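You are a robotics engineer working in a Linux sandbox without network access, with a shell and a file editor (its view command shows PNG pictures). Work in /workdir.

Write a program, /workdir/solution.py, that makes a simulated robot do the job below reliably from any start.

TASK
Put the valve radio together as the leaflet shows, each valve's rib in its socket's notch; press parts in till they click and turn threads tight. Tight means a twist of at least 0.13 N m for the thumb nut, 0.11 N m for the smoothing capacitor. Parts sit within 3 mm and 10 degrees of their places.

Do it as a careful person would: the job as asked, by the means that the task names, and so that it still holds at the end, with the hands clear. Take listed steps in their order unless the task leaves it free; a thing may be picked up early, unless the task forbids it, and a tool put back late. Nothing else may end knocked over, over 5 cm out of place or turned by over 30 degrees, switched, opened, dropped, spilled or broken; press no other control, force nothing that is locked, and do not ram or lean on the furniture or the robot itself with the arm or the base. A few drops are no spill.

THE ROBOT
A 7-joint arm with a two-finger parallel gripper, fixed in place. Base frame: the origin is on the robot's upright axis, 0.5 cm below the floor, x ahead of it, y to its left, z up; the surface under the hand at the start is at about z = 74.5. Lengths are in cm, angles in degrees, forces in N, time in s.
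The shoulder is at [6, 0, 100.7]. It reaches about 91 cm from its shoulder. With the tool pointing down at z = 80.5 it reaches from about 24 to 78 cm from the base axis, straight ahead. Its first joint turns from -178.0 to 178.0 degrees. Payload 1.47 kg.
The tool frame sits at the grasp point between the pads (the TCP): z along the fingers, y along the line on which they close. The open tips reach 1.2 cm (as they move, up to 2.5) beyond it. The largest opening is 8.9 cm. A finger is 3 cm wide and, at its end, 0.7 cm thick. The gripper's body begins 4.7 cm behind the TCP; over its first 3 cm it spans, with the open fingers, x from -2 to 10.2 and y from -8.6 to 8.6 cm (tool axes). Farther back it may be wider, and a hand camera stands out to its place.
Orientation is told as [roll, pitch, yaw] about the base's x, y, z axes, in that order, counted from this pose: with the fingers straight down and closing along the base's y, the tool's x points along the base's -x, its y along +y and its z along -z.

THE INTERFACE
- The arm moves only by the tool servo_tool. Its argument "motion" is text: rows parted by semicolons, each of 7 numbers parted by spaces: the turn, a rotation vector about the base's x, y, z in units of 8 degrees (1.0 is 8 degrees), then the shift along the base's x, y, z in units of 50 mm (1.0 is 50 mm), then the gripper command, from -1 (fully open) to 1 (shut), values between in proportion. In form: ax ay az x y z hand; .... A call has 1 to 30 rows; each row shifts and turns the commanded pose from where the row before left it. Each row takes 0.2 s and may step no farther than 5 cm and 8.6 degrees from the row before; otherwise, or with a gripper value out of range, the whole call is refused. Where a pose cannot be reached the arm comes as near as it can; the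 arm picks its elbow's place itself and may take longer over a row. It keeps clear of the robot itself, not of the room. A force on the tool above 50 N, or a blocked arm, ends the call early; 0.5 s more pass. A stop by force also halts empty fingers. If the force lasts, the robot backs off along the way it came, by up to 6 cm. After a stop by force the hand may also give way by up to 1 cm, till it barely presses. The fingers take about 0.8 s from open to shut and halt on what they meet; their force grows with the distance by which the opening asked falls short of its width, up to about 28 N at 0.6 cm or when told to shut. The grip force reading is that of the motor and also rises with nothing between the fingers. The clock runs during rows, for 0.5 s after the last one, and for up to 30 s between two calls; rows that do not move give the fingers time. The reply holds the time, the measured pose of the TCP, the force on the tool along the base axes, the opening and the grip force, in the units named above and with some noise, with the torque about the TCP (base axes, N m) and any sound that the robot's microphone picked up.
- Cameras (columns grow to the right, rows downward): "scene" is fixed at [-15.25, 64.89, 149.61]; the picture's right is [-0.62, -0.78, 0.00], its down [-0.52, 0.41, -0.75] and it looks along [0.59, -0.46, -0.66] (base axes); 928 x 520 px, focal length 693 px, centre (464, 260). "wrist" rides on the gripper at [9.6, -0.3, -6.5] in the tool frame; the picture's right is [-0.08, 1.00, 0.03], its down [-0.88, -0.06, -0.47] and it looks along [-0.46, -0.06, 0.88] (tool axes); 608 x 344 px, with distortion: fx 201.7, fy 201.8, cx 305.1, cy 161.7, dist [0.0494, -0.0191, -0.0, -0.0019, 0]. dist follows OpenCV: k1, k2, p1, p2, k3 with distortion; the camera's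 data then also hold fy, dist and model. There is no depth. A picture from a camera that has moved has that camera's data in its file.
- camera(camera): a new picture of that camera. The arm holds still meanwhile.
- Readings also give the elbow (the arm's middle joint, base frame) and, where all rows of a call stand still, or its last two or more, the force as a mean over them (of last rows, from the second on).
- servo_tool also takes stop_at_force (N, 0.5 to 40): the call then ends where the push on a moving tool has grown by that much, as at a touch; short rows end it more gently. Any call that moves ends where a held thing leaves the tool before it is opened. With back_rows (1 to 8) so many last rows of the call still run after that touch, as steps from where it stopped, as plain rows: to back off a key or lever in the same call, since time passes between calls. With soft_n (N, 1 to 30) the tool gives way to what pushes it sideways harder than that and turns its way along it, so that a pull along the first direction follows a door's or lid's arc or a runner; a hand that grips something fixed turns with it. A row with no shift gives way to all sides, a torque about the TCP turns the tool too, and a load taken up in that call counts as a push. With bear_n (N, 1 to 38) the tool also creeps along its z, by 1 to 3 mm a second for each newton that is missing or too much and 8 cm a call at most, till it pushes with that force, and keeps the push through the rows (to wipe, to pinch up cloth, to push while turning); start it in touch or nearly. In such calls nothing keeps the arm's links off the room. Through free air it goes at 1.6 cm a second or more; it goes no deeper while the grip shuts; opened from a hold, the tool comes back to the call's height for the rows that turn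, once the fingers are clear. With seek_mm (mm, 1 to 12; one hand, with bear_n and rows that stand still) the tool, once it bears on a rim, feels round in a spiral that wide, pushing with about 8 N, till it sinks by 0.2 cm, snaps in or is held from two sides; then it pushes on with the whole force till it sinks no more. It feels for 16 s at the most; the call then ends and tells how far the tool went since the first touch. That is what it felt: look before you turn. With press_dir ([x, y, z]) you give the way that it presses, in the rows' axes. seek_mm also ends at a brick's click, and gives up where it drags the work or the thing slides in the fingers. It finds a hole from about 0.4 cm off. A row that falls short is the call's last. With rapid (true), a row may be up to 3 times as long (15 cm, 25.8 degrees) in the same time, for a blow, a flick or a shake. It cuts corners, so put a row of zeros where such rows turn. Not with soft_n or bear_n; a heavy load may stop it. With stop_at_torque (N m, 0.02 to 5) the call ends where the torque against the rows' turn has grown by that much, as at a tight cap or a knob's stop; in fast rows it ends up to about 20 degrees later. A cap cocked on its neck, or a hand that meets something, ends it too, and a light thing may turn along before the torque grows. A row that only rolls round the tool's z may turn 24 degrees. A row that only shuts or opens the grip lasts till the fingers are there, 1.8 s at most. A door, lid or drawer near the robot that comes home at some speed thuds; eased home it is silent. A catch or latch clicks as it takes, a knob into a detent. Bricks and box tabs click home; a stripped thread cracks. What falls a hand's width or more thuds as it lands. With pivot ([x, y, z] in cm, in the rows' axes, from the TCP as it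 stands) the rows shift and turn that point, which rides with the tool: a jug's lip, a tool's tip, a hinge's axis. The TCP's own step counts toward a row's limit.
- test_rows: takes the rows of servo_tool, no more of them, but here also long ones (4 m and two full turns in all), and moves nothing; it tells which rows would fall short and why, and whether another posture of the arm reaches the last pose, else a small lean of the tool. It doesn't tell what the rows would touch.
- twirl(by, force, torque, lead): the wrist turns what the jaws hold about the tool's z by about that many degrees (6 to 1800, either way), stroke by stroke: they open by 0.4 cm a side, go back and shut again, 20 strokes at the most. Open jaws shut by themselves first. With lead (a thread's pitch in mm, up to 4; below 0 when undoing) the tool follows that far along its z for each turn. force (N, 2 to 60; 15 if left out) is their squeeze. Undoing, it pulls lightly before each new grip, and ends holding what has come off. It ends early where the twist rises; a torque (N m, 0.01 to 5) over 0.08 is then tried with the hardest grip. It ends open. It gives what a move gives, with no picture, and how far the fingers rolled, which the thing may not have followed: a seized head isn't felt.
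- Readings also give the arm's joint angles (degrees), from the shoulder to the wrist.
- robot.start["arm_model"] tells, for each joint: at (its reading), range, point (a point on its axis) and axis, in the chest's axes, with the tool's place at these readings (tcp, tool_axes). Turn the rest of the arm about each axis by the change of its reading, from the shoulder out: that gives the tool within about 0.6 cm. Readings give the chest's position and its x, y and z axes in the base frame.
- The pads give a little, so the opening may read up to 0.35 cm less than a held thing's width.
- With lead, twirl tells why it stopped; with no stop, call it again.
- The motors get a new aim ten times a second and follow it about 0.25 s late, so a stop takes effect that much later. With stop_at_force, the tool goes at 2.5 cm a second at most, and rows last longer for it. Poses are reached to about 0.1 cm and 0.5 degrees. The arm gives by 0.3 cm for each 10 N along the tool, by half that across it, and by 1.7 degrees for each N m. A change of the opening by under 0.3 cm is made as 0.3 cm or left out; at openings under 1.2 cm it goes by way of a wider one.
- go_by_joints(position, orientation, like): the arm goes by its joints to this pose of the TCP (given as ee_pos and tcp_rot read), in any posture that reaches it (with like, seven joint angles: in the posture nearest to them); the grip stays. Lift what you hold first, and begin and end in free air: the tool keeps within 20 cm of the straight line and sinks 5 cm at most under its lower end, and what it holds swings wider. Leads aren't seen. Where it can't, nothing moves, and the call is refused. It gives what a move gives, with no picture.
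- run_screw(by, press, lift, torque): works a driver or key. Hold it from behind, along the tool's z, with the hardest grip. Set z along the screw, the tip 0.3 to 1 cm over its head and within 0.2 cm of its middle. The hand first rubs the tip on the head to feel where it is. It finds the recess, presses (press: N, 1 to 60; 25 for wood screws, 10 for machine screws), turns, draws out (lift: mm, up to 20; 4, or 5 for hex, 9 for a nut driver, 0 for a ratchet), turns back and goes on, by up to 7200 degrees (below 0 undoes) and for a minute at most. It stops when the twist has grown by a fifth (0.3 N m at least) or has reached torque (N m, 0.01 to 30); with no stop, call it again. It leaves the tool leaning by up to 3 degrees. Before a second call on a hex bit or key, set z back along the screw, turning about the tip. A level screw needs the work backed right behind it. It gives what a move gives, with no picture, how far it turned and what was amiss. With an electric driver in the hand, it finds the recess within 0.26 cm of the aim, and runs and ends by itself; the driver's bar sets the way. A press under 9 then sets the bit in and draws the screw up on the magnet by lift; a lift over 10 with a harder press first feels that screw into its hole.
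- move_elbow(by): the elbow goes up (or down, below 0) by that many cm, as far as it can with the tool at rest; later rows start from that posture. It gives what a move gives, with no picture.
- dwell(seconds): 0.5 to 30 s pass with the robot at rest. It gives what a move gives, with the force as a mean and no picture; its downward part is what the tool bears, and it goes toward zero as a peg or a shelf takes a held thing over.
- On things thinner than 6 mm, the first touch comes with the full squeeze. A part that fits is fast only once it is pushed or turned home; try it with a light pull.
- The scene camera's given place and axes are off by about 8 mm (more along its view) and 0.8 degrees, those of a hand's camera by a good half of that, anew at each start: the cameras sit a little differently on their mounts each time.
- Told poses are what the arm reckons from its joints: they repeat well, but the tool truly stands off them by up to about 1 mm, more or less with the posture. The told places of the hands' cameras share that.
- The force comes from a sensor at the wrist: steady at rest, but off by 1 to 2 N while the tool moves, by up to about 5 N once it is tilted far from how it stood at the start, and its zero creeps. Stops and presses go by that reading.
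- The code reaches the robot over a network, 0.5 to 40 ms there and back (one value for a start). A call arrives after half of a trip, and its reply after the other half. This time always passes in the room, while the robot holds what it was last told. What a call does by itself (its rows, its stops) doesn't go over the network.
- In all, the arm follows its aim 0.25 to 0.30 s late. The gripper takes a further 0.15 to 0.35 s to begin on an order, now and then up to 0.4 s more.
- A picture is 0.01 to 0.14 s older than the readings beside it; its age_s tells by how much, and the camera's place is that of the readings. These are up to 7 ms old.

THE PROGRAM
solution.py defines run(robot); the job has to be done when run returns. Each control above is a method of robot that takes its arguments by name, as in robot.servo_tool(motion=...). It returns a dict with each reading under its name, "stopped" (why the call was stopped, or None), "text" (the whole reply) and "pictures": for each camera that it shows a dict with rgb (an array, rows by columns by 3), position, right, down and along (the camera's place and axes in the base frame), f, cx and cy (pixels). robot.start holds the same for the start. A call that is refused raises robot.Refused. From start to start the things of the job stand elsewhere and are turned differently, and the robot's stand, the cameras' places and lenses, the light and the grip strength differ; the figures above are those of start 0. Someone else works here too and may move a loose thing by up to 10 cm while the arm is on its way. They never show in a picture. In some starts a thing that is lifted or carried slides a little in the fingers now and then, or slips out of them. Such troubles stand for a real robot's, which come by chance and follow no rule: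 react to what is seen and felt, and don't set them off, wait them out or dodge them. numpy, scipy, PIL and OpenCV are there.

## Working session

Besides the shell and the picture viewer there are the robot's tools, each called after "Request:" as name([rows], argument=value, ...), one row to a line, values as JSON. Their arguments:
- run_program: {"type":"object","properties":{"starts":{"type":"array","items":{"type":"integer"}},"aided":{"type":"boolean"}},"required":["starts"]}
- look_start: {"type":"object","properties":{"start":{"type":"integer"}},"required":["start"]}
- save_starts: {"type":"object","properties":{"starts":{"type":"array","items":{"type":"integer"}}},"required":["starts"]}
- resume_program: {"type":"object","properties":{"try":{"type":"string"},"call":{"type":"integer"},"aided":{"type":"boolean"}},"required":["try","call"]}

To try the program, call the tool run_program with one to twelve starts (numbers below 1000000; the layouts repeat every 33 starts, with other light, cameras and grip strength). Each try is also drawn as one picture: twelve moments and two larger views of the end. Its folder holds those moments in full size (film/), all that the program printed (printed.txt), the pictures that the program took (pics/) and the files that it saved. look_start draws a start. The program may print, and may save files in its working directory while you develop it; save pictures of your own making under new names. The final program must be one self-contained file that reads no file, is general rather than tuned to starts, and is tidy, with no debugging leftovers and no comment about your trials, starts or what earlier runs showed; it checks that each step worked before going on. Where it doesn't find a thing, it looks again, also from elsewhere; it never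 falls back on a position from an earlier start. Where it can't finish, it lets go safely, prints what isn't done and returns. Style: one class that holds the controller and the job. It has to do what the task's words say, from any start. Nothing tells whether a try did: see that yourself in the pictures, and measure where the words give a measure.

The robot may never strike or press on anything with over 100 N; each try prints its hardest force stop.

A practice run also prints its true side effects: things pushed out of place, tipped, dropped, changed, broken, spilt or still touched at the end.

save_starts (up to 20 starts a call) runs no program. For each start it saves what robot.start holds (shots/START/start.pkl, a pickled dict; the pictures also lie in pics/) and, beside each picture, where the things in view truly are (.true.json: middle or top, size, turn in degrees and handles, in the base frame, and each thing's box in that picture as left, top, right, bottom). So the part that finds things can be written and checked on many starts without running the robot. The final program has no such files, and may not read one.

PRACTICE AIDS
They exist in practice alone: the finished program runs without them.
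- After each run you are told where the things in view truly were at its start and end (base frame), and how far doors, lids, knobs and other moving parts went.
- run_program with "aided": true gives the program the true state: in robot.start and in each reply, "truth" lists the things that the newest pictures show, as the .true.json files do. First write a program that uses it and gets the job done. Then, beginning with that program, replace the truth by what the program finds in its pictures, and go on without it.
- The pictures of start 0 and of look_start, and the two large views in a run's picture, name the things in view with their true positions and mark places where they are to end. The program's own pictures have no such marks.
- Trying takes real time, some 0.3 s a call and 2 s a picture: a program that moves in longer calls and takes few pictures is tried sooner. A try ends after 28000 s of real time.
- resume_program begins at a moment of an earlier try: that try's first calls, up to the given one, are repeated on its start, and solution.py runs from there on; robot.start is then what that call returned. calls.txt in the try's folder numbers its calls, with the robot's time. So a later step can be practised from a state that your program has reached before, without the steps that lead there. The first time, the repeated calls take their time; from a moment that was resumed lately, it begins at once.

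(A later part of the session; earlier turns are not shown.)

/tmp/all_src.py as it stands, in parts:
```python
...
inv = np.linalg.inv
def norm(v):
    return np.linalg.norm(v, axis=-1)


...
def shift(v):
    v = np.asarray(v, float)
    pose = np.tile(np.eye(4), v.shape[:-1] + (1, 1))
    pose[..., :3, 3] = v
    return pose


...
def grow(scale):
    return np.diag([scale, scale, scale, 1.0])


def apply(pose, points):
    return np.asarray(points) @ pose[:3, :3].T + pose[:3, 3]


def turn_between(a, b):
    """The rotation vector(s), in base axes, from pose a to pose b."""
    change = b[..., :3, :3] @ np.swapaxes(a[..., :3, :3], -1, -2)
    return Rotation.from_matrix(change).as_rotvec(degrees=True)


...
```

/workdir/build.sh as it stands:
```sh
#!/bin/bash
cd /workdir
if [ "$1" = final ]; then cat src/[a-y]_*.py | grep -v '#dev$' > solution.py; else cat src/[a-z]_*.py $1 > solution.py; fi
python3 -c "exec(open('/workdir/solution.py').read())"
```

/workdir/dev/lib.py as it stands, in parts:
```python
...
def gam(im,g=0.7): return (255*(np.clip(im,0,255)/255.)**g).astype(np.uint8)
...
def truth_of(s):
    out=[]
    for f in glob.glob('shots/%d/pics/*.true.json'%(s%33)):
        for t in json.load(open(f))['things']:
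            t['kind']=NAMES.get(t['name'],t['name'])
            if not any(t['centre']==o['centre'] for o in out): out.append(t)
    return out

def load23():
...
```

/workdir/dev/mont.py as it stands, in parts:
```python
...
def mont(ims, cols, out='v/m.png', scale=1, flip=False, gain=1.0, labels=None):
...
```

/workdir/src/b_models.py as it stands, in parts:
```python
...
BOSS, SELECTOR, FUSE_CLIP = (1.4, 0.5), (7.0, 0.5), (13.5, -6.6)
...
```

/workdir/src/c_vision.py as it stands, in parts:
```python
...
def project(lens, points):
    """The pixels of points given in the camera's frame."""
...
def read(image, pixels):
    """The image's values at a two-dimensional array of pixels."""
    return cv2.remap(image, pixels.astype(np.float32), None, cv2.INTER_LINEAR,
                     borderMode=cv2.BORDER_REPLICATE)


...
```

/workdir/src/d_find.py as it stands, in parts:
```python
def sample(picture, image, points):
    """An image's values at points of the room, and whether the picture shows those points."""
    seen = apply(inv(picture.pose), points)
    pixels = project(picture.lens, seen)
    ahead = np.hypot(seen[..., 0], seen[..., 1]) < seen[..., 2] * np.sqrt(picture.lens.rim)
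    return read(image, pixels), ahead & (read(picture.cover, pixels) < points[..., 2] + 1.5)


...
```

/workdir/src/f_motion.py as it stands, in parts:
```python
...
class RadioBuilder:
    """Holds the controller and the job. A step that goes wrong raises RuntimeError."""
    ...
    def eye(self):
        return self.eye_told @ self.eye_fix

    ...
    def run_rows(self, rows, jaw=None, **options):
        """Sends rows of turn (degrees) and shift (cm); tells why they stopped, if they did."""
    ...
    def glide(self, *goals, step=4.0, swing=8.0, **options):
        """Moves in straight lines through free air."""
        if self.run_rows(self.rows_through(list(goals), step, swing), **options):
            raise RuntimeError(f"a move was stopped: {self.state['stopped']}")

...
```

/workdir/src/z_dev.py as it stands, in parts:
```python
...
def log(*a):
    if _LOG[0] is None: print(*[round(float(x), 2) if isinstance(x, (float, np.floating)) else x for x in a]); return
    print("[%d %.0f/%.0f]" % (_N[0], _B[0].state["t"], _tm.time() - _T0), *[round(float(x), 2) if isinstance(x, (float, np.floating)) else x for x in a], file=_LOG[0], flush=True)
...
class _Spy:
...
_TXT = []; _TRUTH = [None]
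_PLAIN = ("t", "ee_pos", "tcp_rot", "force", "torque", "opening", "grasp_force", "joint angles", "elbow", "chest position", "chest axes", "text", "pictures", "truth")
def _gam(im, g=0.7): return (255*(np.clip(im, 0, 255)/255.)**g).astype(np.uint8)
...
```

```bash
cd /workdir && cat src/g_survey.py src/h_parts.py; cat dev/lib.py dev/ed.py dev/mont.py
```

```text
    # ---- finding the things

    def spot_at(self, radius, bearing):
        """The point of the table at that distance and bearing from the shoulder."""
        return np.r_[self.shoulder[:2], self.table] + radius * turn(Z, bearing)[:3, 0]

    def calibrate(self, pictures, reaches):
        """Fits the chassis's place and size, the table's height and the camera's mount at once."""
        pose, scale = self.chassis.pose, self.scale

        def mount(x):
            return shift(x[5:8]) @ turn(x[8:11])

        def place(x, picture):
            moved = shift(x[:3]) @ pose @ turn(Z, x[3])
            return inv(picture.told @ mount(x)) @ moved @ grow(scale + x[4])

        fit = fit_edges(pictures, MODELS["chassis"], place,
                        [self.around(picture, self.chassis) for picture in pictures],
                        [1, 1, 1, 3, 0.03, 0.2, 0.2, 0.2, 0.3, 0.3, 0.3], self.palette, reaches)
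        self.chassis.pose = shift(fit.x[:3]) @ pose @ turn(Z, fit.x[3])
        self.table, self.scale, self.eye_fix = self.chassis.pose[2, 3], scale + fit.x[4], mount(fit.x)
        for picture in pictures:
            self.develop(picture)
        log("calibrate", fit.support, fit.x, fit.doubt * 10)  #dev
        return fit.support

    def balance(self, pictures):
        """Takes the colour cast from the grey deck, then the colour of the table round it."""
        grid = level_grid((0, 0), 40, 0.5, 0)
        edge = (np.abs(grid[..., :2]) - (18, 10)).max(-1)
        grid[edge < 0, 2] = DECK
        plan, weight = plan_view(pictures, [np.float32(picture.rgb) for picture in pictures],
                                 apply(self.chassis.pose, grid * self.scale))
        self.gain = COLOURS[PAINT["deck"]] / np.median(plan[(edge < -1) & (weight > 0.01)], 0)
        beside = (edge > 3) & (np.abs(grid[..., 1] - 5) < 15) & (weight > 0.001)
        table = commonest(cv2.blur(plan, (3, 3))[beside]) * self.gain
        self.palette = palette_of(np.vstack([table, COLOURS[1:]]))
        self.chart = likeness_chart(table)
        for picture in pictures:
            self.develop(picture)

    def find_chassis(self):
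        pictures = []
        for radius, bearings in ((40, (60, 15, -30)), (52, (-55, -10, 35, 80))):
            pictures += [self.look_at(self.spot_at(radius, bearing), 44) for bearing in bearings]
            score, pose = spot_chassis(pictures, self.shoulder, self.table, self.palette)
            log("chassis", score, pose[:3, 3], heading(pose[:3, 0]))  #dev
            if score > 0.5:
                break
        else:
            raise RuntimeError("the chassis was not found")
        self.chassis = Record(kind="chassis", pose=pose)
        self.things = [self.chassis]
        self.balance(pictures)
        self.calibrate(pictures, (5, 3, 2))
        keep("high", pictures)  #dev
        pose, along = self.chassis.pose, heading(self.chassis.pose[:3, 0])
        fronts = [self.look_at(apply(pose, (side * 4, 14, 8)), 42, along - 90 + side * 25, 40)
                  for side in (1, 0, -1)]
        score, sheet = spot_leaflet(fronts, pose)
        self.things.append(Record(kind="leaflet", pose=sheet))
        self.unknown_height = 9.0
        close = [self.look_at(apply(pose, (x, 1, DECK)), 19, along + bearing, slant, along + spin)
                 for x, bearing, slant, spin in ((-7, 225, 40, 225), (-3, 180, 20, 180), (0, 90, 25, 90),
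                                                 (3, 0, 20, 0), (5, -45, 40, -45))]
        self.things.pop()
        self.balance(pictures + close)
        if self.calibrate(pictures + fronts + close, (8, 5, 3, 2)) < 0.3:
            raise RuntimeError("the chassis does not look as it should")
        self.leaflet = Record(kind="leaflet", pose=spot_leaflet(fronts, self.chassis.pose)[1])
        self.things.append(self.leaflet)
        log("leaflet", score, inv(self.chassis.pose) @ self.things[1].pose[:, 3])  #dev
        keep("fronts", fronts); keep("close", close)  #dev
        self.overview = [self.develop(picture) for picture in pictures]
        self.map_table(self.overview)

    def middle(self, thing):
        return apply(thing.pose, MODELS[thing.kind].middle * self.scale)

    def refine(self, thing, pictures, reaches=(9, 5, 3, 2), spread=None, frame=None):
        """A thing's pose as the pictures show it, with a grade from 0 to 1 for how well it fits."""
        model, size, middle = MODELS[thing.kind], grow(self.scale), self.middle(thing)
        pictures = [p for p in pictures if sample(p, p.cover, middle[None, None])[1].all()]
        pictures = sorted(pictures, key=lambda p: norm(p.pose[:3, 3] - middle))[:4]
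        if not pictures:
            return Record(kind=thing.kind, pose=thing.pose, grade=0.0, views=0)
        others = [self.around(picture, thing) for picture in pictures]
        tilt = 0.01 if lean(thing.pose[:3, 2]) < 1 else 6
        spread = (1, 1, 0.2, tilt, tilt, 12) if spread is None else spread
        frame = shift(middle) if frame is None else frame

        def moved(x):
            return frame @ shift(x[:3]) @ turn(x[3:]) @ inv(frame) @ thing.pose

        paints, colours = colours_seen(pictures, model, thing.pose @ size, others)
        local = self.palette.colours.copy()
        for paint in np.unique(paints):
            local[paint] = 0.3 * local[paint] + 0.7 * np.median(colours[paints == paint], 0)
        fit = fit_edges(pictures, model, lambda x, picture: inv(picture.pose) @ moved(x) @ size,
                        others, spread, palette_of(local), reaches)
        paints, colours = colours_seen(pictures, model, moved(fit.x) @ size, others)
        grade = fit.support * agreement(paints, colours, self.chart)
        return Record(kind=thing.kind, pose=moved(fit.x), grade=grade, views=len(pictures), fit=fit)  #dev
        return Record(kind=thing.kind, pose=moved(fit.x), grade=grade, views=len(pictures))

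    def map_table(self, pictures):
        """Notes where the table is bare, and how far each point lies inside its edge."""
        self.plan = level_grid(self.chassis.pose[:2, 3], 75, 0.5, self.table)
        image = plan_view(pictures, [picture.image for picture in pictures], self.plan, 16)[0]
        miss = (tones(cv2.blur(image, (3, 3))) - tones(self.palette.colours[0])) / (0.4, 0.09, 0.11)
        labels = ndimage.label(ndimage.binary_opening(norm(miss) < 1, iterations=3))[0]
        bare = labels == np.bincount(labels[labels > 0]).argmax()
        top = cv2.fillConvexPoly(0 * np.uint8(bare), cv2.convexHull(cv2.findNonZero(np.uint8(bare))), 1)
        self.inland = (ndimage.distance_transform_edt(top) - ndimage.distance_transform_edt(1 - top)) / 2

    def from_edge(self, points):
        at = (points - self.plan[0, 0]) / 0.5
        return ndimage.map_coordinates(self.inland, [at[..., 1], at[..., 0]], order=1, mode="nearest")

    def grounds(self, grid):
        """The heights at which a part may rest, each with the points of the grid that are open."""
        behind = apply(inv(self.leaflet.pose), grid)
        hidden = (behind[..., 2] < 1) & (np.abs(behind[..., 0]) < 30 - behind[..., 2] / 2)
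        grounds = [(0.0, (self.from_edge(grid) > -1.0) & ~hidden)]
        for thing in self.things:
            if thing.kind == "block":
                local = np.abs(apply(inv(thing.pose), grid)) / self.scale
                grounds.append((BLOCK_TOP, np.all(local < MODELS["block"].high, -1)))
        for height, inside in grounds:
            points = grid.reshape(-1, 1, 3) + (height + 1.6) * Z
            inside &= self.room(points, 0.0, slack=99).reshape(inside.shape) > 0.4
        return [ground for ground in grounds if ground[1].any()]

    def candidates(self, kinds, pictures, middle, half, spare=2):
        """Graded guesses, the best first, at parts of these kinds round a point of the table."""
        grid = level_grid(middle, half, 0.3 if half > 9 else 0.2, self.table)
        codes = [colour_codes(picture.image) for picture in pictures]

        @functools.cache
        def layer(paint, height):
            maps = [self.chart[paint, code] for code in codes]
            return plan_view(pictures, maps, grid + height * Z, 2 if "dial" in kinds else 6)[0]

        found = []
        for kind, (ground, allowed) in itertools.product(set(kinds), self.grounds(grid)):
            for tilt, roll in [(0, 0)] * (kind != "fuse") + LYING.get(kind, []):
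                lift = {"dial": 1.27, "fuse": 0.4 * (ground > 0)}.get(kind, 0)
                lift -= 0.85 * (ground > 0 and tilt == 0 and kind in BLOCK_HOLES)
                rest = grow(self.scale) @ shift((ground + lift) * Z) @ resting(kind, tilt, roll)
                for score, pose in propose(kind, rest, layer, grid, allowed, self.palette,
                                           kinds.count(kind) + spare * (ground == 0)):
                    guess = self.refine(Record(kind=kind, pose=pose @ grow(1 / self.scale)), pictures)
                    guess.rank = guess.grade * score
                    guess.score = score  #dev
                    found.append(guess)
        return sorted(found, key=lambda guess: -guess.rank)

    def missing(self):
        kinds = list(KIT)
        for thing in self.things:
            if thing.kind in kinds:
                kinds.remove(thing.kind)
        return kinds

    def is_new(self, guess):
        """Whether a guess is of a missing kind and clear of the things that are known."""
        model = MODELS[guess.kind]
        spine = np.linspace(0.2, 0.8, 3)[:, None] * (model.high - model.low) * Z + model.low * Z
        spine = apply(guess.pose, spine * self.scale)[None]
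        below = [thing for thing in self.things if thing.kind in ("block", "chassis")]
        return guess.kind in self.missing() and self.room(spine, 0.0, below, 99)[0] > 0

    def take_stock(self, pictures, middle, half):
        """Adds the missing things that the pictures show; a doubtful one gets a close look."""
        for least, kinds in ((0.5, KIT[:2]), (0.1, KIT[:2]), (0.52, KIT), (0.2, KIT), (0.1, KIT)):
            kinds = [kind for kind in self.missing() if kind in kinds]
            for guess in self.candidates(kinds, pictures, middle, half) if kinds else []:
                if guess.grade > least and self.is_new(guess):
                    if guess.grade < 0.5 or guess.views < 2 or guess.kind == "clear":
                        guess = self.close_look(guess)
                    if guess and self.is_new(guess):
                        self.things.append(guess)
                        log("stock", guess.kind, guess.grade, self.middle(guess), lean(guess.pose[:3, 2]))  #dev

    def close_views(self, thing):
        """Pictures from near by, towards a lying part's two ends or from both sides."""
        middle, axis = self.middle(thing), thing.pose[:3, 2]
        bearing = heading(axis) if lean(axis) > 45 else heading(middle - self.shoulder) + 90
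        distance = 13 + 0.6 * norm(MODELS[thing.kind].high - MODELS[thing.kind].middle)
        return [self.look_at(middle, distance, bearing, slant) for slant in (28, -28)]

    def close_look(self, guess):
        """The thing that is near a guess, if close pictures show one of its kind."""
        pictures = self.close_views(guess)
        found = self.candidates([guess.kind], pictures, self.middle(guess), 16 if guess.kind in KIT[:2] else 8, 0)
        keep_look(self, guess, pictures, found)  #dev
        if found and found[0].grade > LEAST_GRADE.get(guess.kind, 0.35):
            found[0].pictures = pictures
            return found[0]
        return None

    def survey(self, offset=0.0):
        """Looks over the table round the chassis, row by row, for whatever is missing."""
        spots = [(x * way + offset, y + offset / 2, 0) for y, way in ((-10, 1), (7, -1), (24, 1))
                 for x in (-46, -24, -2, 20, 42)]
        spots = apply(self.chassis.pose, spots)
        pictures = [self.look_at(spot, 26) for spot in spots[self.from_edge(spots) > -6]]
        keep("low", pictures); keep_state(self)  #dev
        self.map_table(pictures + self.overview)
        self.take_stock(pictures, self.chassis.pose[:3, 3], 64)

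import glob, pickle, json, os, sys, time
sys.path.insert(0,'/workdir/dev'); os.chdir('/workdir')
from mont import mont
_src=''.join(open(f).read() for f in sorted(glob.glob('/workdir/src/[a-z]_*.py')))
open('/tmp/all_src.py','w').write(_src)
exec(compile(_src,'/tmp/all_src.py','exec'))
np.set_printoptions(precision=2,suppress=True,linewidth=170)
def gam(im,g=0.7): return (255*(np.clip(im,0,255)/255.)**g).astype(np.uint8)
def draw_fit(p,e,sc=3,box=None,pose=None):
    px=e.pixels if pose is None else project(p.lens,apply(pose,e.points))
    if box is None:
        c=(px.min(0)+px.max(0))/2; h=max((px.max(0)-px.min(0)).max()/2+8,15); box=(c[0]-h,c[1]-h,2*h,2*h); sc=sc*100/(2*h)
    M=np.array([[sc,0,-box[0]*sc],[0,sc,-box[1]*sc]],float)
    im=cv2.warpAffine(gam(p.image),M,(int(round(box[2]*sc)),int(round(box[3]*sc))),flags=cv2.INTER_CUBIC)
    for a,b,w,n in zip(px,e.found,e.weight,e.across):
        good=w>0.3 and abs((a-b)@n)<1
        cv2.circle(im,tuple(np.round((M@[*a,1])*4).astype(int)),4,(0,255,0) if good else (255,0,255),-1,cv2.LINE_AA,2)
    return im
def load_run(d, names=("high","fronts","close","low"), state="state"):
    b=RadioBuilder.__new__(RadioBuilder); b.__dict__.update(pickle.load(open(d+'/%s.pkl'%state,'rb')))
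    b.palette=palette_of(np.vstack([b.palette.colours[0],COLOURS[1:]]))
    P={}; b.leaflet=b.things[1]; b.chart=likeness_chart(b.palette.colours[0])
    for n in names:
        P[n]=pickle.load(open(d+'/'+n+'.pkl','rb'))
        for p in P[n]: p.lens=b.lens; b.develop(p)
    b.chart=likeness_chart(b.palette.colours[0]); return b,P
def survey_dirs():
    out={}
    for d in sorted(glob.glob('runs/*_start*')):
        if os.path.exists(d+'/low.pkl') and os.path.exists(d+'/state.pkl'): out[int(d.split('start')[1])]=d
    return dict(sorted(out.items()))

NAMES={'round shield':'shield','dial plate':'dial','grey radio valve':'grey','red radio valve':'red','gold radio valve':'gold','clear radio valve':'clear','square coil can':'can','cream knob':'knob','thumb nut':'nut','smoothing capacitor':'capacitor','voltage link':'plug','cartridge fuse':'fuse','parts block':'block','radio chassis':'chassis'}
def truth_of(s):
    out=[]
    for f in glob.glob('shots/%d/pics/*.true.json'%(s%33)):
        for t in json.load(open(f))['things']:
            t['kind']=NAMES.get(t['name'],t['name'])
            if not any(t['centre']==o['centre'] for o in out): out.append(t)
    return out

def load23():
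    d='runs/007_start23'; C=pickle.load(open(d+'/calib.pkl','rb')); P={}
    class Rb: start=pickle.load(open('shots/23/start.pkl','rb'))
    b=RadioBuilder(Rb); b.gain=np.float32([1,1.03,1.12])*0.85; b.scale=.94; b.table=73.6; b.unknown_height=0
    b.palette=palette_of(np.vstack([(165,160,160),COLOURS[1:]]))
    b.chassis=Record(kind='chassis',pose=shift([41,30.6,73.6])@turn(Z,-59.4)); b.things=[b.chassis]
    for k in C:
        w=pickle.load(open(f'{d}/{k}.pkl','rb'))['pictures']['wrist']
        P[k]=b.develop(Record(lens=b.lens,rgb=w['rgb'],told=b.camera_pose(w),hand=hand_model(8.9)))
    ch=[p for k,p in P.items() if k[:2]=='ch']; b.calibrate(ch,(8,5,3,2))
    for p in P.values(): b.develop(p)
    b.leaflet=Record(kind='leaflet',pose=b.chassis.pose@shift(60*Y)@turn(X,60)); b.plan=level_grid((41,30),75,.5,b.table); b.inland=b.plan[...,0]*0+9
    b.chart=likeness_chart(b.palette.colours[0]); return b,P
import glob
def rep(old,new,count=1):
    hits=[f for f in glob.glob('/workdir/src/*.py') if old in open(f).read()]
    assert len(hits)==1,(hits,old)
    s=open(hits[0]).read(); assert count==0 or s.count(old)==count,(s.count(old),old)
    open(hits[0],'w').write(s.replace(old,new))
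def fn(name,new):
    """replace a def (function or method) by new text"""
    import re
    hits=[]
    for f in glob.glob('/workdir/src/[a-y]*.py'):
        s=open(f).read(); m=re.search(r'^( *)def %s\('%name,s,re.M)
        if m: hits.append((f,s,m))
    assert len(hits)==1,(name,len(hits))
    f,s,m=hits[0]; ind=len(m.group(1))
    e=re.search(r'\n+(?= {0,%d}\S)|\s*\Z'%ind,s[m.end():])
    end=m.end()+e.start()
    if new.strip(): s=s[:m.start()]+new.strip('\n')+s[end:]
    else: s=s[:m.start()]+s[m.end()+e.end():]
    open(f,'w').write(s)
import sys, pickle, numpy as np, cv2
def load(f):
    if f.endswith('.pkl'):
        r = pickle.load(open(f,'rb')); return list(r['pictures'].values())[-1]['rgb']
    return cv2.imread(f)[..., ::-1]
def mont(ims, cols, out='v/m.png', scale=1, flip=False, gain=1.0, labels=None):
    o=[]
    for i,im in enumerate(ims):
        if im.ndim==2: im=np.repeat(im[...,None],3,2)
        if flip: im=im[::-1,::-1]
        im=np.clip(im.astype(np.float32)*gain,0,255).astype(np.uint8)
        if scale!=1: im=cv2.resize(im,None,fx=scale,fy=scale,interpolation=cv2.INTER_CUBIC if scale>1 else cv2.INTER_AREA)
        im=np.ascontiguousarray(im)
        if labels: cv2.putText(im,str(labels[i]),(2,12),0,0.42,(0,255,255),1)
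        o.append(im)
    h=max(i.shape[0] for i in o); w=max(i.shape[1] for i in o)
    rows=-(-len(o)//cols); M=np.zeros((rows*h,cols*w,3),np.uint8)
    for i,im in enumerate(o): M[i//cols*h:i//cols*h+im.shape[0], i%cols*w:i%cols*w+im.shape[1]]=im
    cv2.imwrite(out,M[...,::-1])
if __name__=='__main__':
    cols,scale,flip,gain=int(sys.argv[1]),float(sys.argv[2]),int(sys.argv[3]),float(sys.argv[4])
    mont([load(f) for f in sys.argv[5:]],cols,scale=scale,flip=flip,gain=gain,labels=[f.split('/')[-1] for f in sys.argv[5:]])
```

View /workdir/start0/pics/000_scene.png

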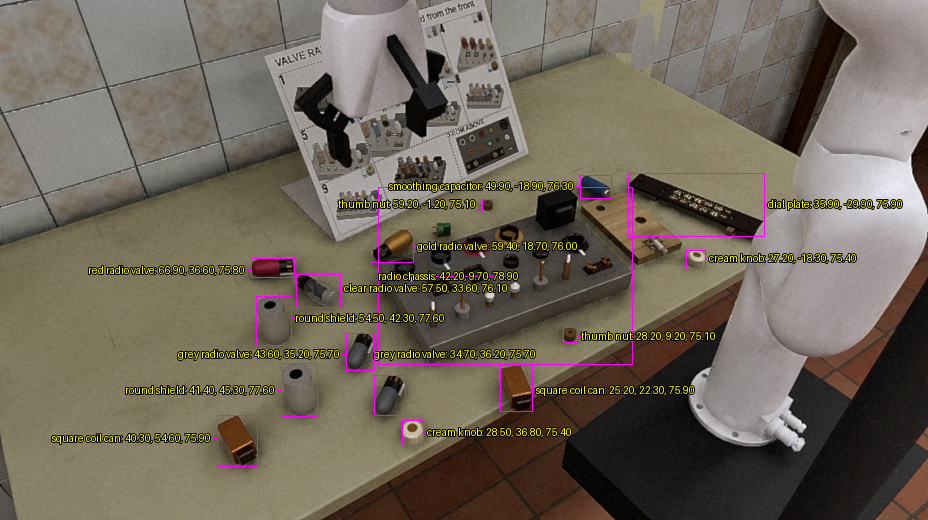

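```bash
cd /workdir && sed -i 's/"pictures", "truth")$/"pictures", "truth", "joints allow a turn about the tool'"'"'s z of", "mean force")/' src/z_dev.py && grep -n _PLAIN src/z_dev.py | tail -1; sed -E "s/\"joints allow[^]]*\],? ?//; s/'mean force': \[[^]]*\],? ?//" runs/010_start0/log.txt | grep -v '{} z.*{}$' | cut -c1-200 | tail -90
```

```text
34:_PLAIN = ("t", "ee_pos", "tcp_rot", "force", "torque", "opening", "grasp_force", "joint angles", "elbow", "chest position", "chest axes", "text", "pictures", "truth", "joints allow a turn about the tool's z of", "mean force")
[92 134/103] stock knob 0.64 [28.47 36.74 75.41] 0.0
[92 134/103] stock grey 0.61 [34.82 36.15 75.84] 88.0
[92 134/103] stock knob 0.59 [ 27.11 -18.39  75.45] 0.0
[92 134/103] stock nut 0.55 [59.2  -1.32 75.01] 0.0
[92 134/103] stock can 0.6 [25.18 22.2  76.17] 91.07
[102 151/116] look nut [(0.52, 0.52, 0)] [28.2   9.17 75.12]
[102 151/116] stock nut 0.52 [28.2   9.17 75.12] 0.0
[108 157/120] look fuse [(0.49, 0.53, 84), (0.49, 0.52, 95), (0.31, 0.12, 89), (0.31, 0.12, 90)] [ 32.23 -15.1   76.58]
[108 157/120] stock fuse 0.53 [ 32.23 -15.1   76.58] 84.9
[108 157/120] missing []
[116 167/127] look grey [(0.68, 0.79, 88), (0.51, 0.1, 0)] [35.09 42.7  75.71]
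[116 167/128] stand plan (np.float64(5.686631747186548), array([ 73.27,  68.71,  -0.53,  52.06, -32.73, 108.42, 146.49]), array([-22.15,  39.3 ,   0.32,  91.06,  22.82,  72.1 ,  36.7 ]), array([ 57.16
[122 176/132] last look 0.66 [ 0.03 -0.01 -0.  ]
[123 176/133]   > servo {} z 79.57 F [-0.1 -0.7 -0.6] T [-0.01 -0.03  0.06] open 3.89 {'out of reach, approached as far as the arm can': 'row 1 (row 1: the arm is stretched; short by 0.5 cm and 1.0 de
[125 180/134] settled [ 0.07  0.36 -0.02] [-0.12 -0.21 -0.06]
[126 180/135]   > servo {'stop_at_force': 6.0} z 77.39 F [ 0.4 -0.8 -0.4] T [0.02 0.02 0.  ] open 3.89 {}
[129 184/137] in hand 0.42 [-0.04 -0.01  0.02] [ 0.13 -1.98 -0.09]
[133 190/144] in hand 0.29 [-0.02 -0.03  0.05] [ 0.17 -1.66  0.03]
[137 194/147] settled [ 0.07 -0.03  0.05] [-0.33 -0.29  0.08]
[138 194/149]   > servo {'stop_at_force': 2.5} z 79.38 F [-0.1 -0.5  0.8] T [0.1  0.04 0.01] open 2.44 {'stopped': "stopped in row 8: the force on the tool changed by as much as was asked; the command
[138 196/149] put down 0.05
[150 209/157] look grey [(0.54, 0.56, 0), (0.28, 0.12, 89), (0.27, 0.1, 87)] [ 57.13 -10.35  77.27]
[150 209/157] rib 16.03 315.0 0.41 9.02
[153 212/159] rib 16.03 315.0 0.62 9.02
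[158 218/162] rib 114.92 255.0 0.78 10.89
[162 221/164] last look 0.52 [-0.01 -0.06 -0.  ]
[165 224/165] settled [0.02 0.01 0.05] [-0.14 -0.14 -0.07]
[166 224/166]   > servo {'stop_at_force': 6.0} z 79.89 F [ 0.3 -0.7 -0.1] T [0.11 0.05 0.01] open 3.79 {}
[169 229/168] in hand 0.34 [ 0.02  0.03 -0.02] [-0.44 -0.01  0.  ]
[173 235/174] settled [-0.03  0.02 -0.07] [-0.56 -0.03 -0.  ]
[174 235/174] in hand 0.25 [-0.02 -0.02 -0.02] [ 0.6  -0.54  0.01]
[174 235/174] chassis 0.0 [0. 0. 0.] [0. 0. 0.]
[174 235/174] rib error 0.55 -3.87
[177 238/177] settled [-0.1   0.02  0.03] [ 0.16 -0.12  0.14]
[179 238/180]   > servo {'stop_at_force': 4} z 83.84 F [ 1.7 -1.3  0.5] T [ 0.13 -0.02  0.01] open 2.44 {'stopped': "stopped in row 14: the force on the tool changed by as much as was asked; the comma
[179 241/180] left 0.23
[180 241/182]   > servo {'bear_n': 10} z 83.82 F [-0.6 -3.  10.1] T [0.04 0.08 0.01] open 2.44 {}
[180 243/182] after bear 10 [0.1  0.01 0.21]
[181 243/184]   > servo {'bear_n': 20} z 83.78 F [-2.5 -4.7 19.3] T [0.05 0.16 0.01] open 2.44 {}
[181 244/184] after bear 20 [0.19 0.07 0.17]
[182 244/186]   > servo {'bear_n': 30} z 83.65 F [-10.5  -7.7  29.2] T [ 0.04  0.1  -0.01] open 2.44 {'heard': 'snap'}
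[182 246/186] after bear 30 [0.15 0.02 0.04]
[183 246/187]   > servo {'bear_n': 36} z 83.20 F [-10.9  -6.8  33.7] T [ 0.04  0.21 -0.01] open 2.40 {}
[183 247/187] after bear 36 [ 0.23  0.14 -0.41]
[184 247/189]   > servo {'bear_n': 2} z 83.19 F [ 3.7 -0.1  1.9] T [ 0.22 -0.29  0.08] open 2.40 {}
[184 249/189] after bear 2 [ 0.19  0.11 -0.42]
[195 262/197] look grey [(0.62, 0.73, 88), (0.47, 0.08, 0)] [43.67 35.15 75.7 ]
[195 262/198] stand plan (np.float64(4.089315540555374), array([ 52.11,  28.78,  -0.37, 112.25, -30.62,  48.56, -55.04]), array([ 73.05,  35.87,  -0.51, 116.24, -66.92,  73.48, 151.52]), array([39.66,
[201 270/202] last look 0.55 [ 0.08 -0.11  0.  ]
[204 273/203] settled [ 0.03 -0.02  0.04] [-0.02 -0.14  0.03]
[205 273/204]   > servo {'stop_at_force': 6.0} z 77.74 F [-0.2 -1.2  0.1] T [ 0.18 -0.03  0.07] open 3.89 {}
[208 278/207] in hand 0.24 [0.11 0.03 0.17] [-0.15  2.97 -0.1 ]
[210 279/208] Traceback (most recent call last):
  File "solution.py", line 855, in command
    self.state = getattr(self.robot, control)(**arguments)
                 ~~~~~~~~~~~~~~~~~~~~~~~~~~~~^^^^^^^^^^^^^
  File "solution.py", line 1451, in call
    r = getattr(s._r, n)(**k)
           ~~~~~~~~~~~~^^
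Refused: it found no way there; nothing moved

The above exception was the direct cause of the following exception:

Traceback (most recent call last):
  File "solution.py", line 1428, in build
    self.mount(kind, at)
    ~~~~~~~~~~^^^^^^^^^^
  File "solution.py", line 1393, in mount
    self.put_down(part, plan)
    ~~~~~~~~~~~~~^^^^^^^^^^^^
  File "solution.py", line 1317, in put_down
    self.travel(shift(2.5 * Z) @ goal, plan.leave.joints)
    ~~~~~~~~~~~^^^^^^^^^^^^^^^^^^^^^^^^^^^^^^^^^^^^^^^^^^
  File "solution.py", line 925, in travel
    self.swing_to(ends[1], postures[1])
    ~~~~~~~~~~~~~^^^^^^^^^^^^^^^^^^^^^^
  File "solution.py", line 906, in swing_to
    if self.command("go_by_joints", position=pose[:3, 3].tolist(), orientation=angles.tolist(),
       ~~~~~~~~~~~~^^^^^^^^^^^^^^^^^^^^^^^^^^^^^^^^^^^^^^^^^^^^^^^^^^^^^^^^^^^^^^^^^^^^^^^^^^^^
  File "solution.py", line 857, in command
    raise RuntimeError(f"{control} was refused: {refusal}") from refusal
RuntimeError: go_by_joints was refused: it found no way there; nothing moved

[210 279/208] end
```

```bash
cd /workdir && cat > dev/exp_settle.py <<'EOF'

def run(robot):
    _LOG[0] = open("log.txt", "w"); _TXT[:] = open("replies.txt", "w"), open("truth.txt", "w"); _B[0] = b = RadioBuilder(_Spy(robot))
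    b.glide(shift([0,-15,-8]) @ b.tool)
    b.run_rows([np.zeros(6)]*2)
    o = b.tool; cmd = np.zeros(6)
    def go(rows, tag=""):
        nonlocal cmd
        b.run_rows([np.array(r, float) for r in rows]); cmd = cmd + np.sum(rows, 0)
        log(tag, "cmd", cmd, "err", np.r_[turn_between(o, b.tool), (b.tool - o)[:3, 3]] - cmd)
    zero = np.zeros(6); E = np.eye(6)
    for _ in range(2): go([zero]*2, "zero")
    for ax, st in ((3, .05), (4, .05), (0, .25)):
        for s in (1, 1, 1, 1, -1, -1, -1, -1): go([E[ax]*st*s, zero])
    for ax in (3, 4, 5):
        for s in (1, -1): go([E[ax]*s, zero, -E[ax]*s, zero], "back %d" % ax)
    for k in range(4):
        go([E[3+k%2]*(1 if k<2 else -1), zero, -E[3+k%2]*(1 if k<2 else -1), zero], "back")
        d = np.array([2, 2, 2, .35, .35, .35]); pts = [0*d] + [d * (-0.72)**i for i in range(8)] + [0*d]*2
        go(list(np.diff(pts, axis=0)), "dither")
EOF
./build.sh dev/exp_settle.py
```

```text
(no output)
```

Request:
run_program(starts=[0], aided=true)

```text
start 0: the program ran to its end; ended at 50 s after 42 calls; force stops 0; side effects: none; picture: runs/011_start0/film.png
truly, at the start (base frame, cm): radio chassis middle [42.2, 9.7, 78.9], turned -102.0 degrees; round shield middle [54.5, 42.3, 77.6], turned -120.0 degrees; round shield middle [41.4, 45.3, 77.6], turned -58.0 degrees; dial plate middle [35.9, -29.9, 75.9], turned 14.0 degrees; grey radio valve middle [34.7, 36.2, 75.7], turned -137.0 degrees; grey radio valve middle [43.6, 35.2, 75.7], turned -140.0 degrees; red radio valve middle [66.9, 36.6, 75.8], turned 155.0 degrees; gold radio valve middle [59.4, 18.7, 76.0], turned 9.0 degrees; clear radio valve middle [57.5, 33.6, 76.1], turned -48.0 degrees; square coil can middle [25.2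, 22.3, 75.9], turned 166.0 degrees; cream knob middle [27.2, -18.3, 75.4], turned -160.0 degrees; thumb nut middle [59.2, -1.2, 75.1], turned 54.0 degrees; square coil can middle [40.3, 54.6, 75.9], turned 178.0 degrees; cream knob middle [28.5, 36.8, 75.4], turned 80.0 degrees; thumb nut middle [28.2, 9.2, 75.1], turned -62.0 degrees; smoothing capacitor middle [49.9, -18.9, 76.3], turned -11.0 degrees
truly, at the end (base frame, cm): radio chassis middle [42.2, 9.7, 78.9], turned -102.0 degrees; round shield middle [54.5, 42.3, 77.6], turned -120.0 degrees; round shield middle [41.4, 45.3, 77.6], turned -58.0 degrees; dial plate middle [35.9, -29.9, 75.9], turned 14.0 degrees; grey radio valve middle [34.7, 36.2, 75.7], turned -137.0 degrees; grey radio valve middle [43.6, 35.2, 75.7], turned -140.0 degrees; red radio valve middle [66.9, 36.6, 75.8], turned 155.0 degrees; gold radio valve middle [59.4, 18.7, 76.0], turned 9.0 degrees; clear radio valve middle [57.5, 33.6, 76.1], turned -48.0 degrees; square coil can middle [25.2, 22.3, 75.9], turned 166.0 degrees; cream knob middle [27.2, -18.3, 75.4], turned -160.0 degrees; thumb nut middle [59.2, -1.2, 75.1], turned 54.0 degrees; square coil can middle [40.3, 54.6, 75.9], turned 178.0 degrees; cream knob middle [28.5, 36.8, 75.4], turned 80.0 degrees; thumb nut middle [28.2, 9.2, 75.1], turned -62.0 degrees; smoothing capacitor middle [49.9, -18.9, 76.3], turned -11.0 degrees
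```

```bash
cd /workdir && cat $(ls -d runs/*start0 | tail -1)/log.txt | cut -c1-150
```

```text
[3 3/1] zero cmd [0. 0. 0. 0. 0. 0.] err [0. 0. 0. 0. 0. 0.]
[4 4/2] zero cmd [0. 0. 0. 0. 0. 0.] err [ 0.    0.    0.   -0.01  0.    0.  ]
[5 5/2]  cmd [0.   0.   0.   0.05 0.   0.  ] err [ 0.    0.    0.   -0.05 -0.01  0.  ]
[6 6/3]  cmd [0.  0.  0.  0.1 0.  0. ] err [ 0.1   0.   -0.    0.04  0.02  0.  ]
[7 7/3]  cmd [0.   0.   0.   0.15 0.   0.  ] err [ 0.    0.    0.   -0.02  0.02 -0.01]
[8 8/4]  cmd [0.  0.  0.  0.2 0.  0. ] err [ 0.1   0.   -0.    0.02 -0.07  0.02]
[9 9/4]  cmd [0.   0.   0.   0.15 0.   0.  ] err [ 0.    0.    0.   -0.04  0.02  0.01]
[10 10/4]  cmd [0.  0.  0.  0.1 0.  0. ] err [0.   0.   0.   0.02 0.01 0.01]
[11 11/5]  cmd [0.   0.   0.   0.05 0.   0.  ] err [ 0.    0.    0.   -0.06 -0.01 -0.02]
[12 12/5]  cmd [0. 0. 0. 0. 0. 0.] err [ 0.    0.    0.   -0.   -0.01 -0.01]
[13 13/6]  cmd [0.   0.   0.   0.   0.05 0.  ] err [ 0.    0.    0.   -0.   -0.06 -0.01]
[14 14/6]  cmd [0.  0.  0.  0.  0.1 0. ] err [ 0.    0.    0.   -0.03  0.06  0.01]
[15 15/6]  cmd [0.   0.   0.   0.   0.15 0.  ] err [ 0.    0.    0.   -0.03 -0.    0.01]
[16 16/7]  cmd [0.  0.  0.  0.  0.2 0. ] err [ 0.    0.    0.   -0.03 -0.05  0.01]
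[17 16/7]  cmd [0.   0.   0.   0.   0.15 0.  ] err [ 0.    0.    0.   -0.03 -0.    0.01]
[18 17/8]  cmd [0.  0.  0.  0.  0.1 0. ] err [ 0.    0.    0.   -0.03  0.05  0.01]
[19 18/8]  cmd [0.   0.   0.   0.   0.05 0.  ] err [ 0.1   0.   -0.    0.08  0.01 -0.01]
[20 19/9]  cmd [0. 0. 0. 0. 0. 0.] err [ 0.    0.    0.   -0.02 -0.   -0.02]
[21 20/9]  cmd [0.25 0.   0.   0.   0.   0.  ] err [-0.25  0.    0.   -0.02  0.01 -0.01]
[22 21/9]  cmd [0.5 0.  0.  0.  0.  0. ] err [ 0.2   0.1  -0.   -0.02 -0.01 -0.02]
[23 22/10]  cmd [0.75 0.   0.   0.   0.   0.  ] err [-0.05  0.1  -0.   -0.02 -0.01 -0.01]
[24 23/10]  cmd [1. 0. 0. 0. 0. 0.] err [-0.3   0.1  -0.   -0.02 -0.01 -0.01]
[25 24/11]  cmd [0.75 0.   0.   0.   0.   0.  ] err [-0.05  0.1  -0.   -0.02 -0.01 -0.01]
[26 25/11]  cmd [0.5 0.  0.  0.  0.  0. ] err [ 0.2   0.1  -0.   -0.02 -0.01 -0.01]
[27 26/12]  cmd [0.25 0.   0.   0.   0.   0.  ] err [ 0.15  0.1  -0.1  -0.03 -0.01 -0.01]
[28 27/12]  cmd [0. 0. 0. 0. 0. 0.] err [ 0.4   0.1  -0.1  -0.03  0.02 -0.01]
[29 28/13] back 3 cmd [0. 0. 0. 0. 0. 0.] err [ 0.   -0.2  -0.1  -0.03  0.02 -0.01]
[30 29/14] back 3 cmd [0. 0. 0. 0. 0. 0.] err [ 0.   -0.2  -0.1   0.01 -0.04 -0.02]
[31 31/14] back 4 cmd [0. 0. 0. 0. 0. 0.] err [ 0.   -0.2  -0.1  -0.03  0.02  0.  ]
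[32 32/15] back 4 cmd [0. 0. 0. 0. 0. 0.] err [ 0.   -0.2  -0.1  -0.03  0.02  0.03]
[33 33/15] back 5 cmd [0. 0. 0. 0. 0. 0.] err [ 0.   -0.2  -0.1  -0.04  0.02  0.01]
[34 35/16] back 5 cmd [0. 0. 0. 0. 0. 0.] err [ 0.   -0.2  -0.1  -0.06  0.02  0.01]
[35 36/17] back cmd [0. 0. 0. 0. 0. 0.] err [ 0.   -0.2  -0.1   0.03  0.01  0.02]
[36 39/18] dither cmd [-0. -0. -0.  0.  0.  0.] err [ 0.1  -0.1   0.1  -0.03  0.02  0.  ]
[37 40/19] back cmd [-0. -0. -0.  0.  0.  0.] err [ 0.1  -0.1   0.1  -0.02 -0.    0.01]
[38 42/20] dither cmd [-0. -0. -0.  0.  0.  0.] err [0.1  0.   0.   0.03 0.01 0.01]
[39 44/20] back cmd [-0. -0. -0.  0.  0.  0.] err [ 0.2   0.    0.    0.08 -0.    0.  ]
[40 46/22] dither cmd [-0. -0. -0.  0.  0.  0.] err [-0.1  -0.1  -0.   -0.01 -0.01  0.08]
[41 48/22] back cmd [-0. -0. -0.  0.  0.  0.] err [-0.2  -0.1  -0.    0.02  0.05  0.1 ]
[42 50/23] dither cmd [-0. -0. -0.  0.  0.  0.] err [ 0.1  -0.2  -0.1  -0.01  0.03  0.05]
```

```bash
cd /workdir && grep -m2 -o "stopped in row[^\"]*" runs/010_start0/replies.txt | cut -c1-250; cat > /tmp/a.py <<'EOF'
exec(open('/workdir/dev/lib.py').read())
b,P=load23(); print(list(P))
T=truth_of(23)
def crop(p,pt,half,size=300):
    c=project(p.lens,apply(inv(p.pose),pt)); h=half*200/apply(inv(p.pose),pt)[2]; sc=size/2/h
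    M=np.array([[-sc,0,size/2+c[0]*sc],[0,-sc,size/2+c[1]*sc]]); return cv2.warpAffine(gam(p.image),M,(size,size),flags=cv2.INTER_CUBIC)
ims=[];lab=[]
pts={'clip':apply(b.chassis.pose,np.array([*FUSE_CLIP,4.6])*b.scale),'sel':apply(b.chassis.pose,np.array([*SELECTOR,4.6])*b.scale)}
for t in T:
    if t['kind'] in('fuse',): pts[t['kind']]=np.array(t['centre'])
print(pts, [t['kind'] for t in T])
for n,pt in pts.items():
    ks=[k for k in P if sample(P[k],P[k].cover,pt[None,None])[1].all()]
    for k in sorted(ks,key=lambda k:norm(P[k].pose[:3,3]-pt))[:4]: ims.append(crop(P[k],pt,3.2)); lab.append(n+' '+k)
mont(ims,4,labels=lab)
EOF
rm -f v/m.png; python3 /tmp/a.py
```

```text
stopped in row 8: the force on the tool changed by as much as was asked; the commanded pose now lies on the row's line, as far along as the tool got
stopped in row 14: the force on the tool changed by as much as was asked; the commanded pose now lies on the row's line, as far along as the tool got
calibrate 0.79 [-0.01  0.02  0.01 -0.07  0.   -0.04 -0.07  0.38  0.21  0.05 -0.23] [0.02 0.01 0.07 0.09 0.   0.04 0.07 0.05 0.18 0.13 0.1 ]
['can_0', 'can_1', 'can_2', 'can_3', 'cap_0', 'cap_1', 'cap_2', 'cap_3', 'ch0_0', 'ch0_1', 'ch0_2', 'ch0_3', 'ch1_0', 'ch1_1', 'ch1_2', 'ch1_3', 'ch2_0', 'ch2_1', 'ch2_2', 'ch2_3', 'ch3_0', 'ch3_1', 'ch3_2', 'ch3_3', 'ch4_0', 'ch4_1', 'ch4_2', 'ch4_3', 'ch5_0', 'ch5_1', 'ch5_2', 'ch5_3', 'clear_0', 'clear_1', 'clear_2', 'clear_3', 'dial_0', 'dial_1', 'fuse_0', 'fuse_1', 'fuse_2', 'fuse_3', 'gold_0', 'gold_1', 'gold_2', 'gold_3', 'grey_0', 'grey_1', 'grey_2', 'grey_3', 'knob_0', 'knob_1', 'knob_2', 'knob_3', 'nut_0', 'nut_1', 'nut_2', 'nut_3', 'plug_0', 'plug_1', 'plug_2', 'plug_3', 'red_0', 'red_1', 'red_2', 'red_3', 'shield_0', 'shield_1', 'shield_2', 'shield_3']
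{'clip': array([42.09, 16.52, 77.94]), 'sel': array([44.74, 25.18, 77.94])} ['chassis', 'shield', 'shield', 'dial', 'grey', 'grey', 'red', 'gold', 'clear', 'can', 'knob', 'nut', 'can', 'knob', 'nut', 'capacitor']
```

View /workdir/v/m.png

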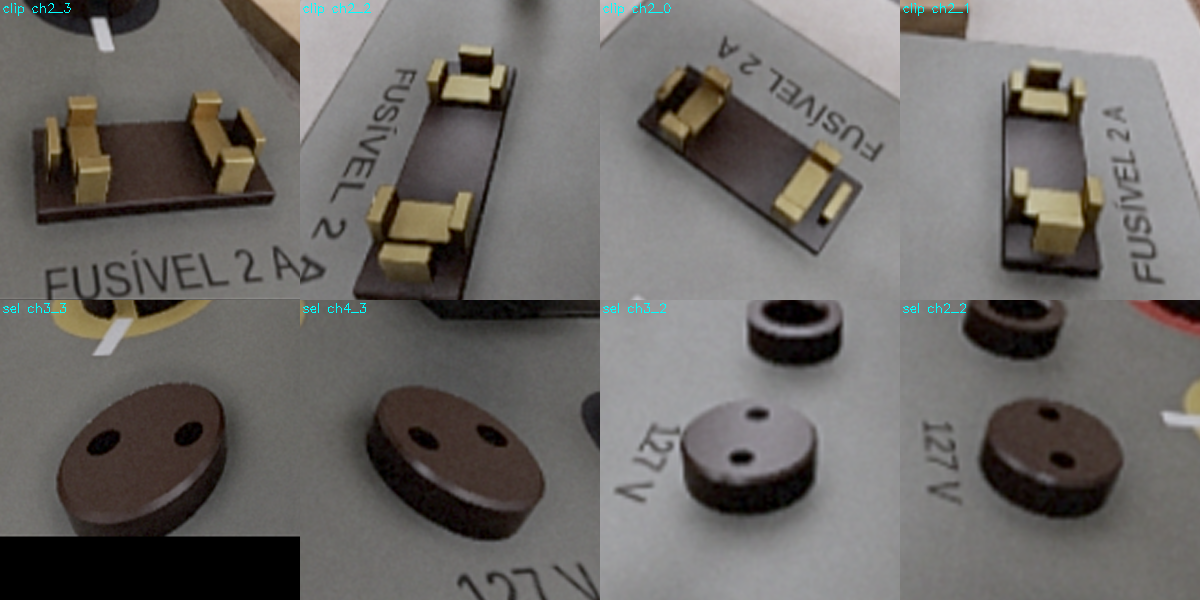

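```bash
cd /workdir && cat > /tmp/a.py <<'EOF'
exec(open('/workdir/dev/lib.py').read())
from scipy.optimize import minimize
b,P=load23()
def frame(p,pt,half,size=300):
    c=project(p.lens,apply(inv(p.pose),pt)); h=half*200/apply(inv(p.pose),pt)[2]; sc=size/2/h
    return np.array([[-sc,0,size/2+c[0]*sc],[0,-sc,size/2+c[1]*sc]])
def crop(p,pt,half,size=300): return cv2.warpAffine(gam(p.image),frame(p,pt,half,size),(size,size),flags=cv2.INTER_CUBIC)
pt=apply(b.chassis.pose,np.array([*FUSE_CLIP,4.6])*b.scale)
C=b.chassis.pose@grow(b.scale)@shift([*FUSE_CLIP,0])
def tri(obs):
    f=lambda x:sum(np.sum((frame(P[k],pt,3.2)@[*project(P[k].lens,apply(inv(P[k].pose)@C,x)),1]-px)**2) for k,px in obs.items())
    r=minimize(f,[0,0,4.5]); return r.x,np.sqrt(r.fun/len(obs))
print('jaw top front-left',tri({'ch2_3':(92,163),'ch2_2':(161,199),'ch2_0':(228,148),'ch2_1':(194,186)}))
print('jaw top back-left',tri({'ch2_3':(82,101),'ch2_2':(77,193),'ch2_0':(189,211),'ch2_1':(119,178)}))
print('saddle left',tri({'ch2_3':(86,143),'ch2_2':(122,214),'ch2_0':(206,184),'ch2_1':(155,205)}))
print('stop left',tri({'ch2_3':(52,132),'ch2_2':(105,250),'ch2_0':(238,200),'ch2_1':(157,219)}))
ims=[];lab=[]
for n in('fuse','plug'):
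    ps=[P[n+'_%d'%i] for i in range(4)]
    A=sum(np.eye(3)-np.outer(p.pose[:3,2],p.pose[:3,2]) for p in ps); c=np.linalg.solve(A,sum((np.eye(3)-np.outer(p.pose[:3,2],p.pose[:3,2]))@p.pose[:3,3] for p in ps))
    for p in ps: ims.append(crop(p,c,4)); lab.append(n)
mont(ims,4,labels=lab)
EOF
rm -f v/m.png; python3 /tmp/a.py
```

```text
calibrate 0.79 [-0.01  0.02  0.01 -0.07  0.   -0.04 -0.07  0.38  0.21  0.05 -0.23] [0.02 0.01 0.07 0.09 0.   0.04 0.07 0.05 0.18 0.13 0.1 ]
jaw top front-left (array([-0.64, -0.42,  3.99]), np.float64(47.49855346706779))
jaw top back-left (array([-0.49,  0.25,  4.17]), np.float64(67.19685983327724))
saddle left (array([-0.52, -0.06,  3.49]), np.float64(49.59927552605141))
stop left (array([-0.74, -0.05,  3.14]), np.float64(79.10121956406381))
```

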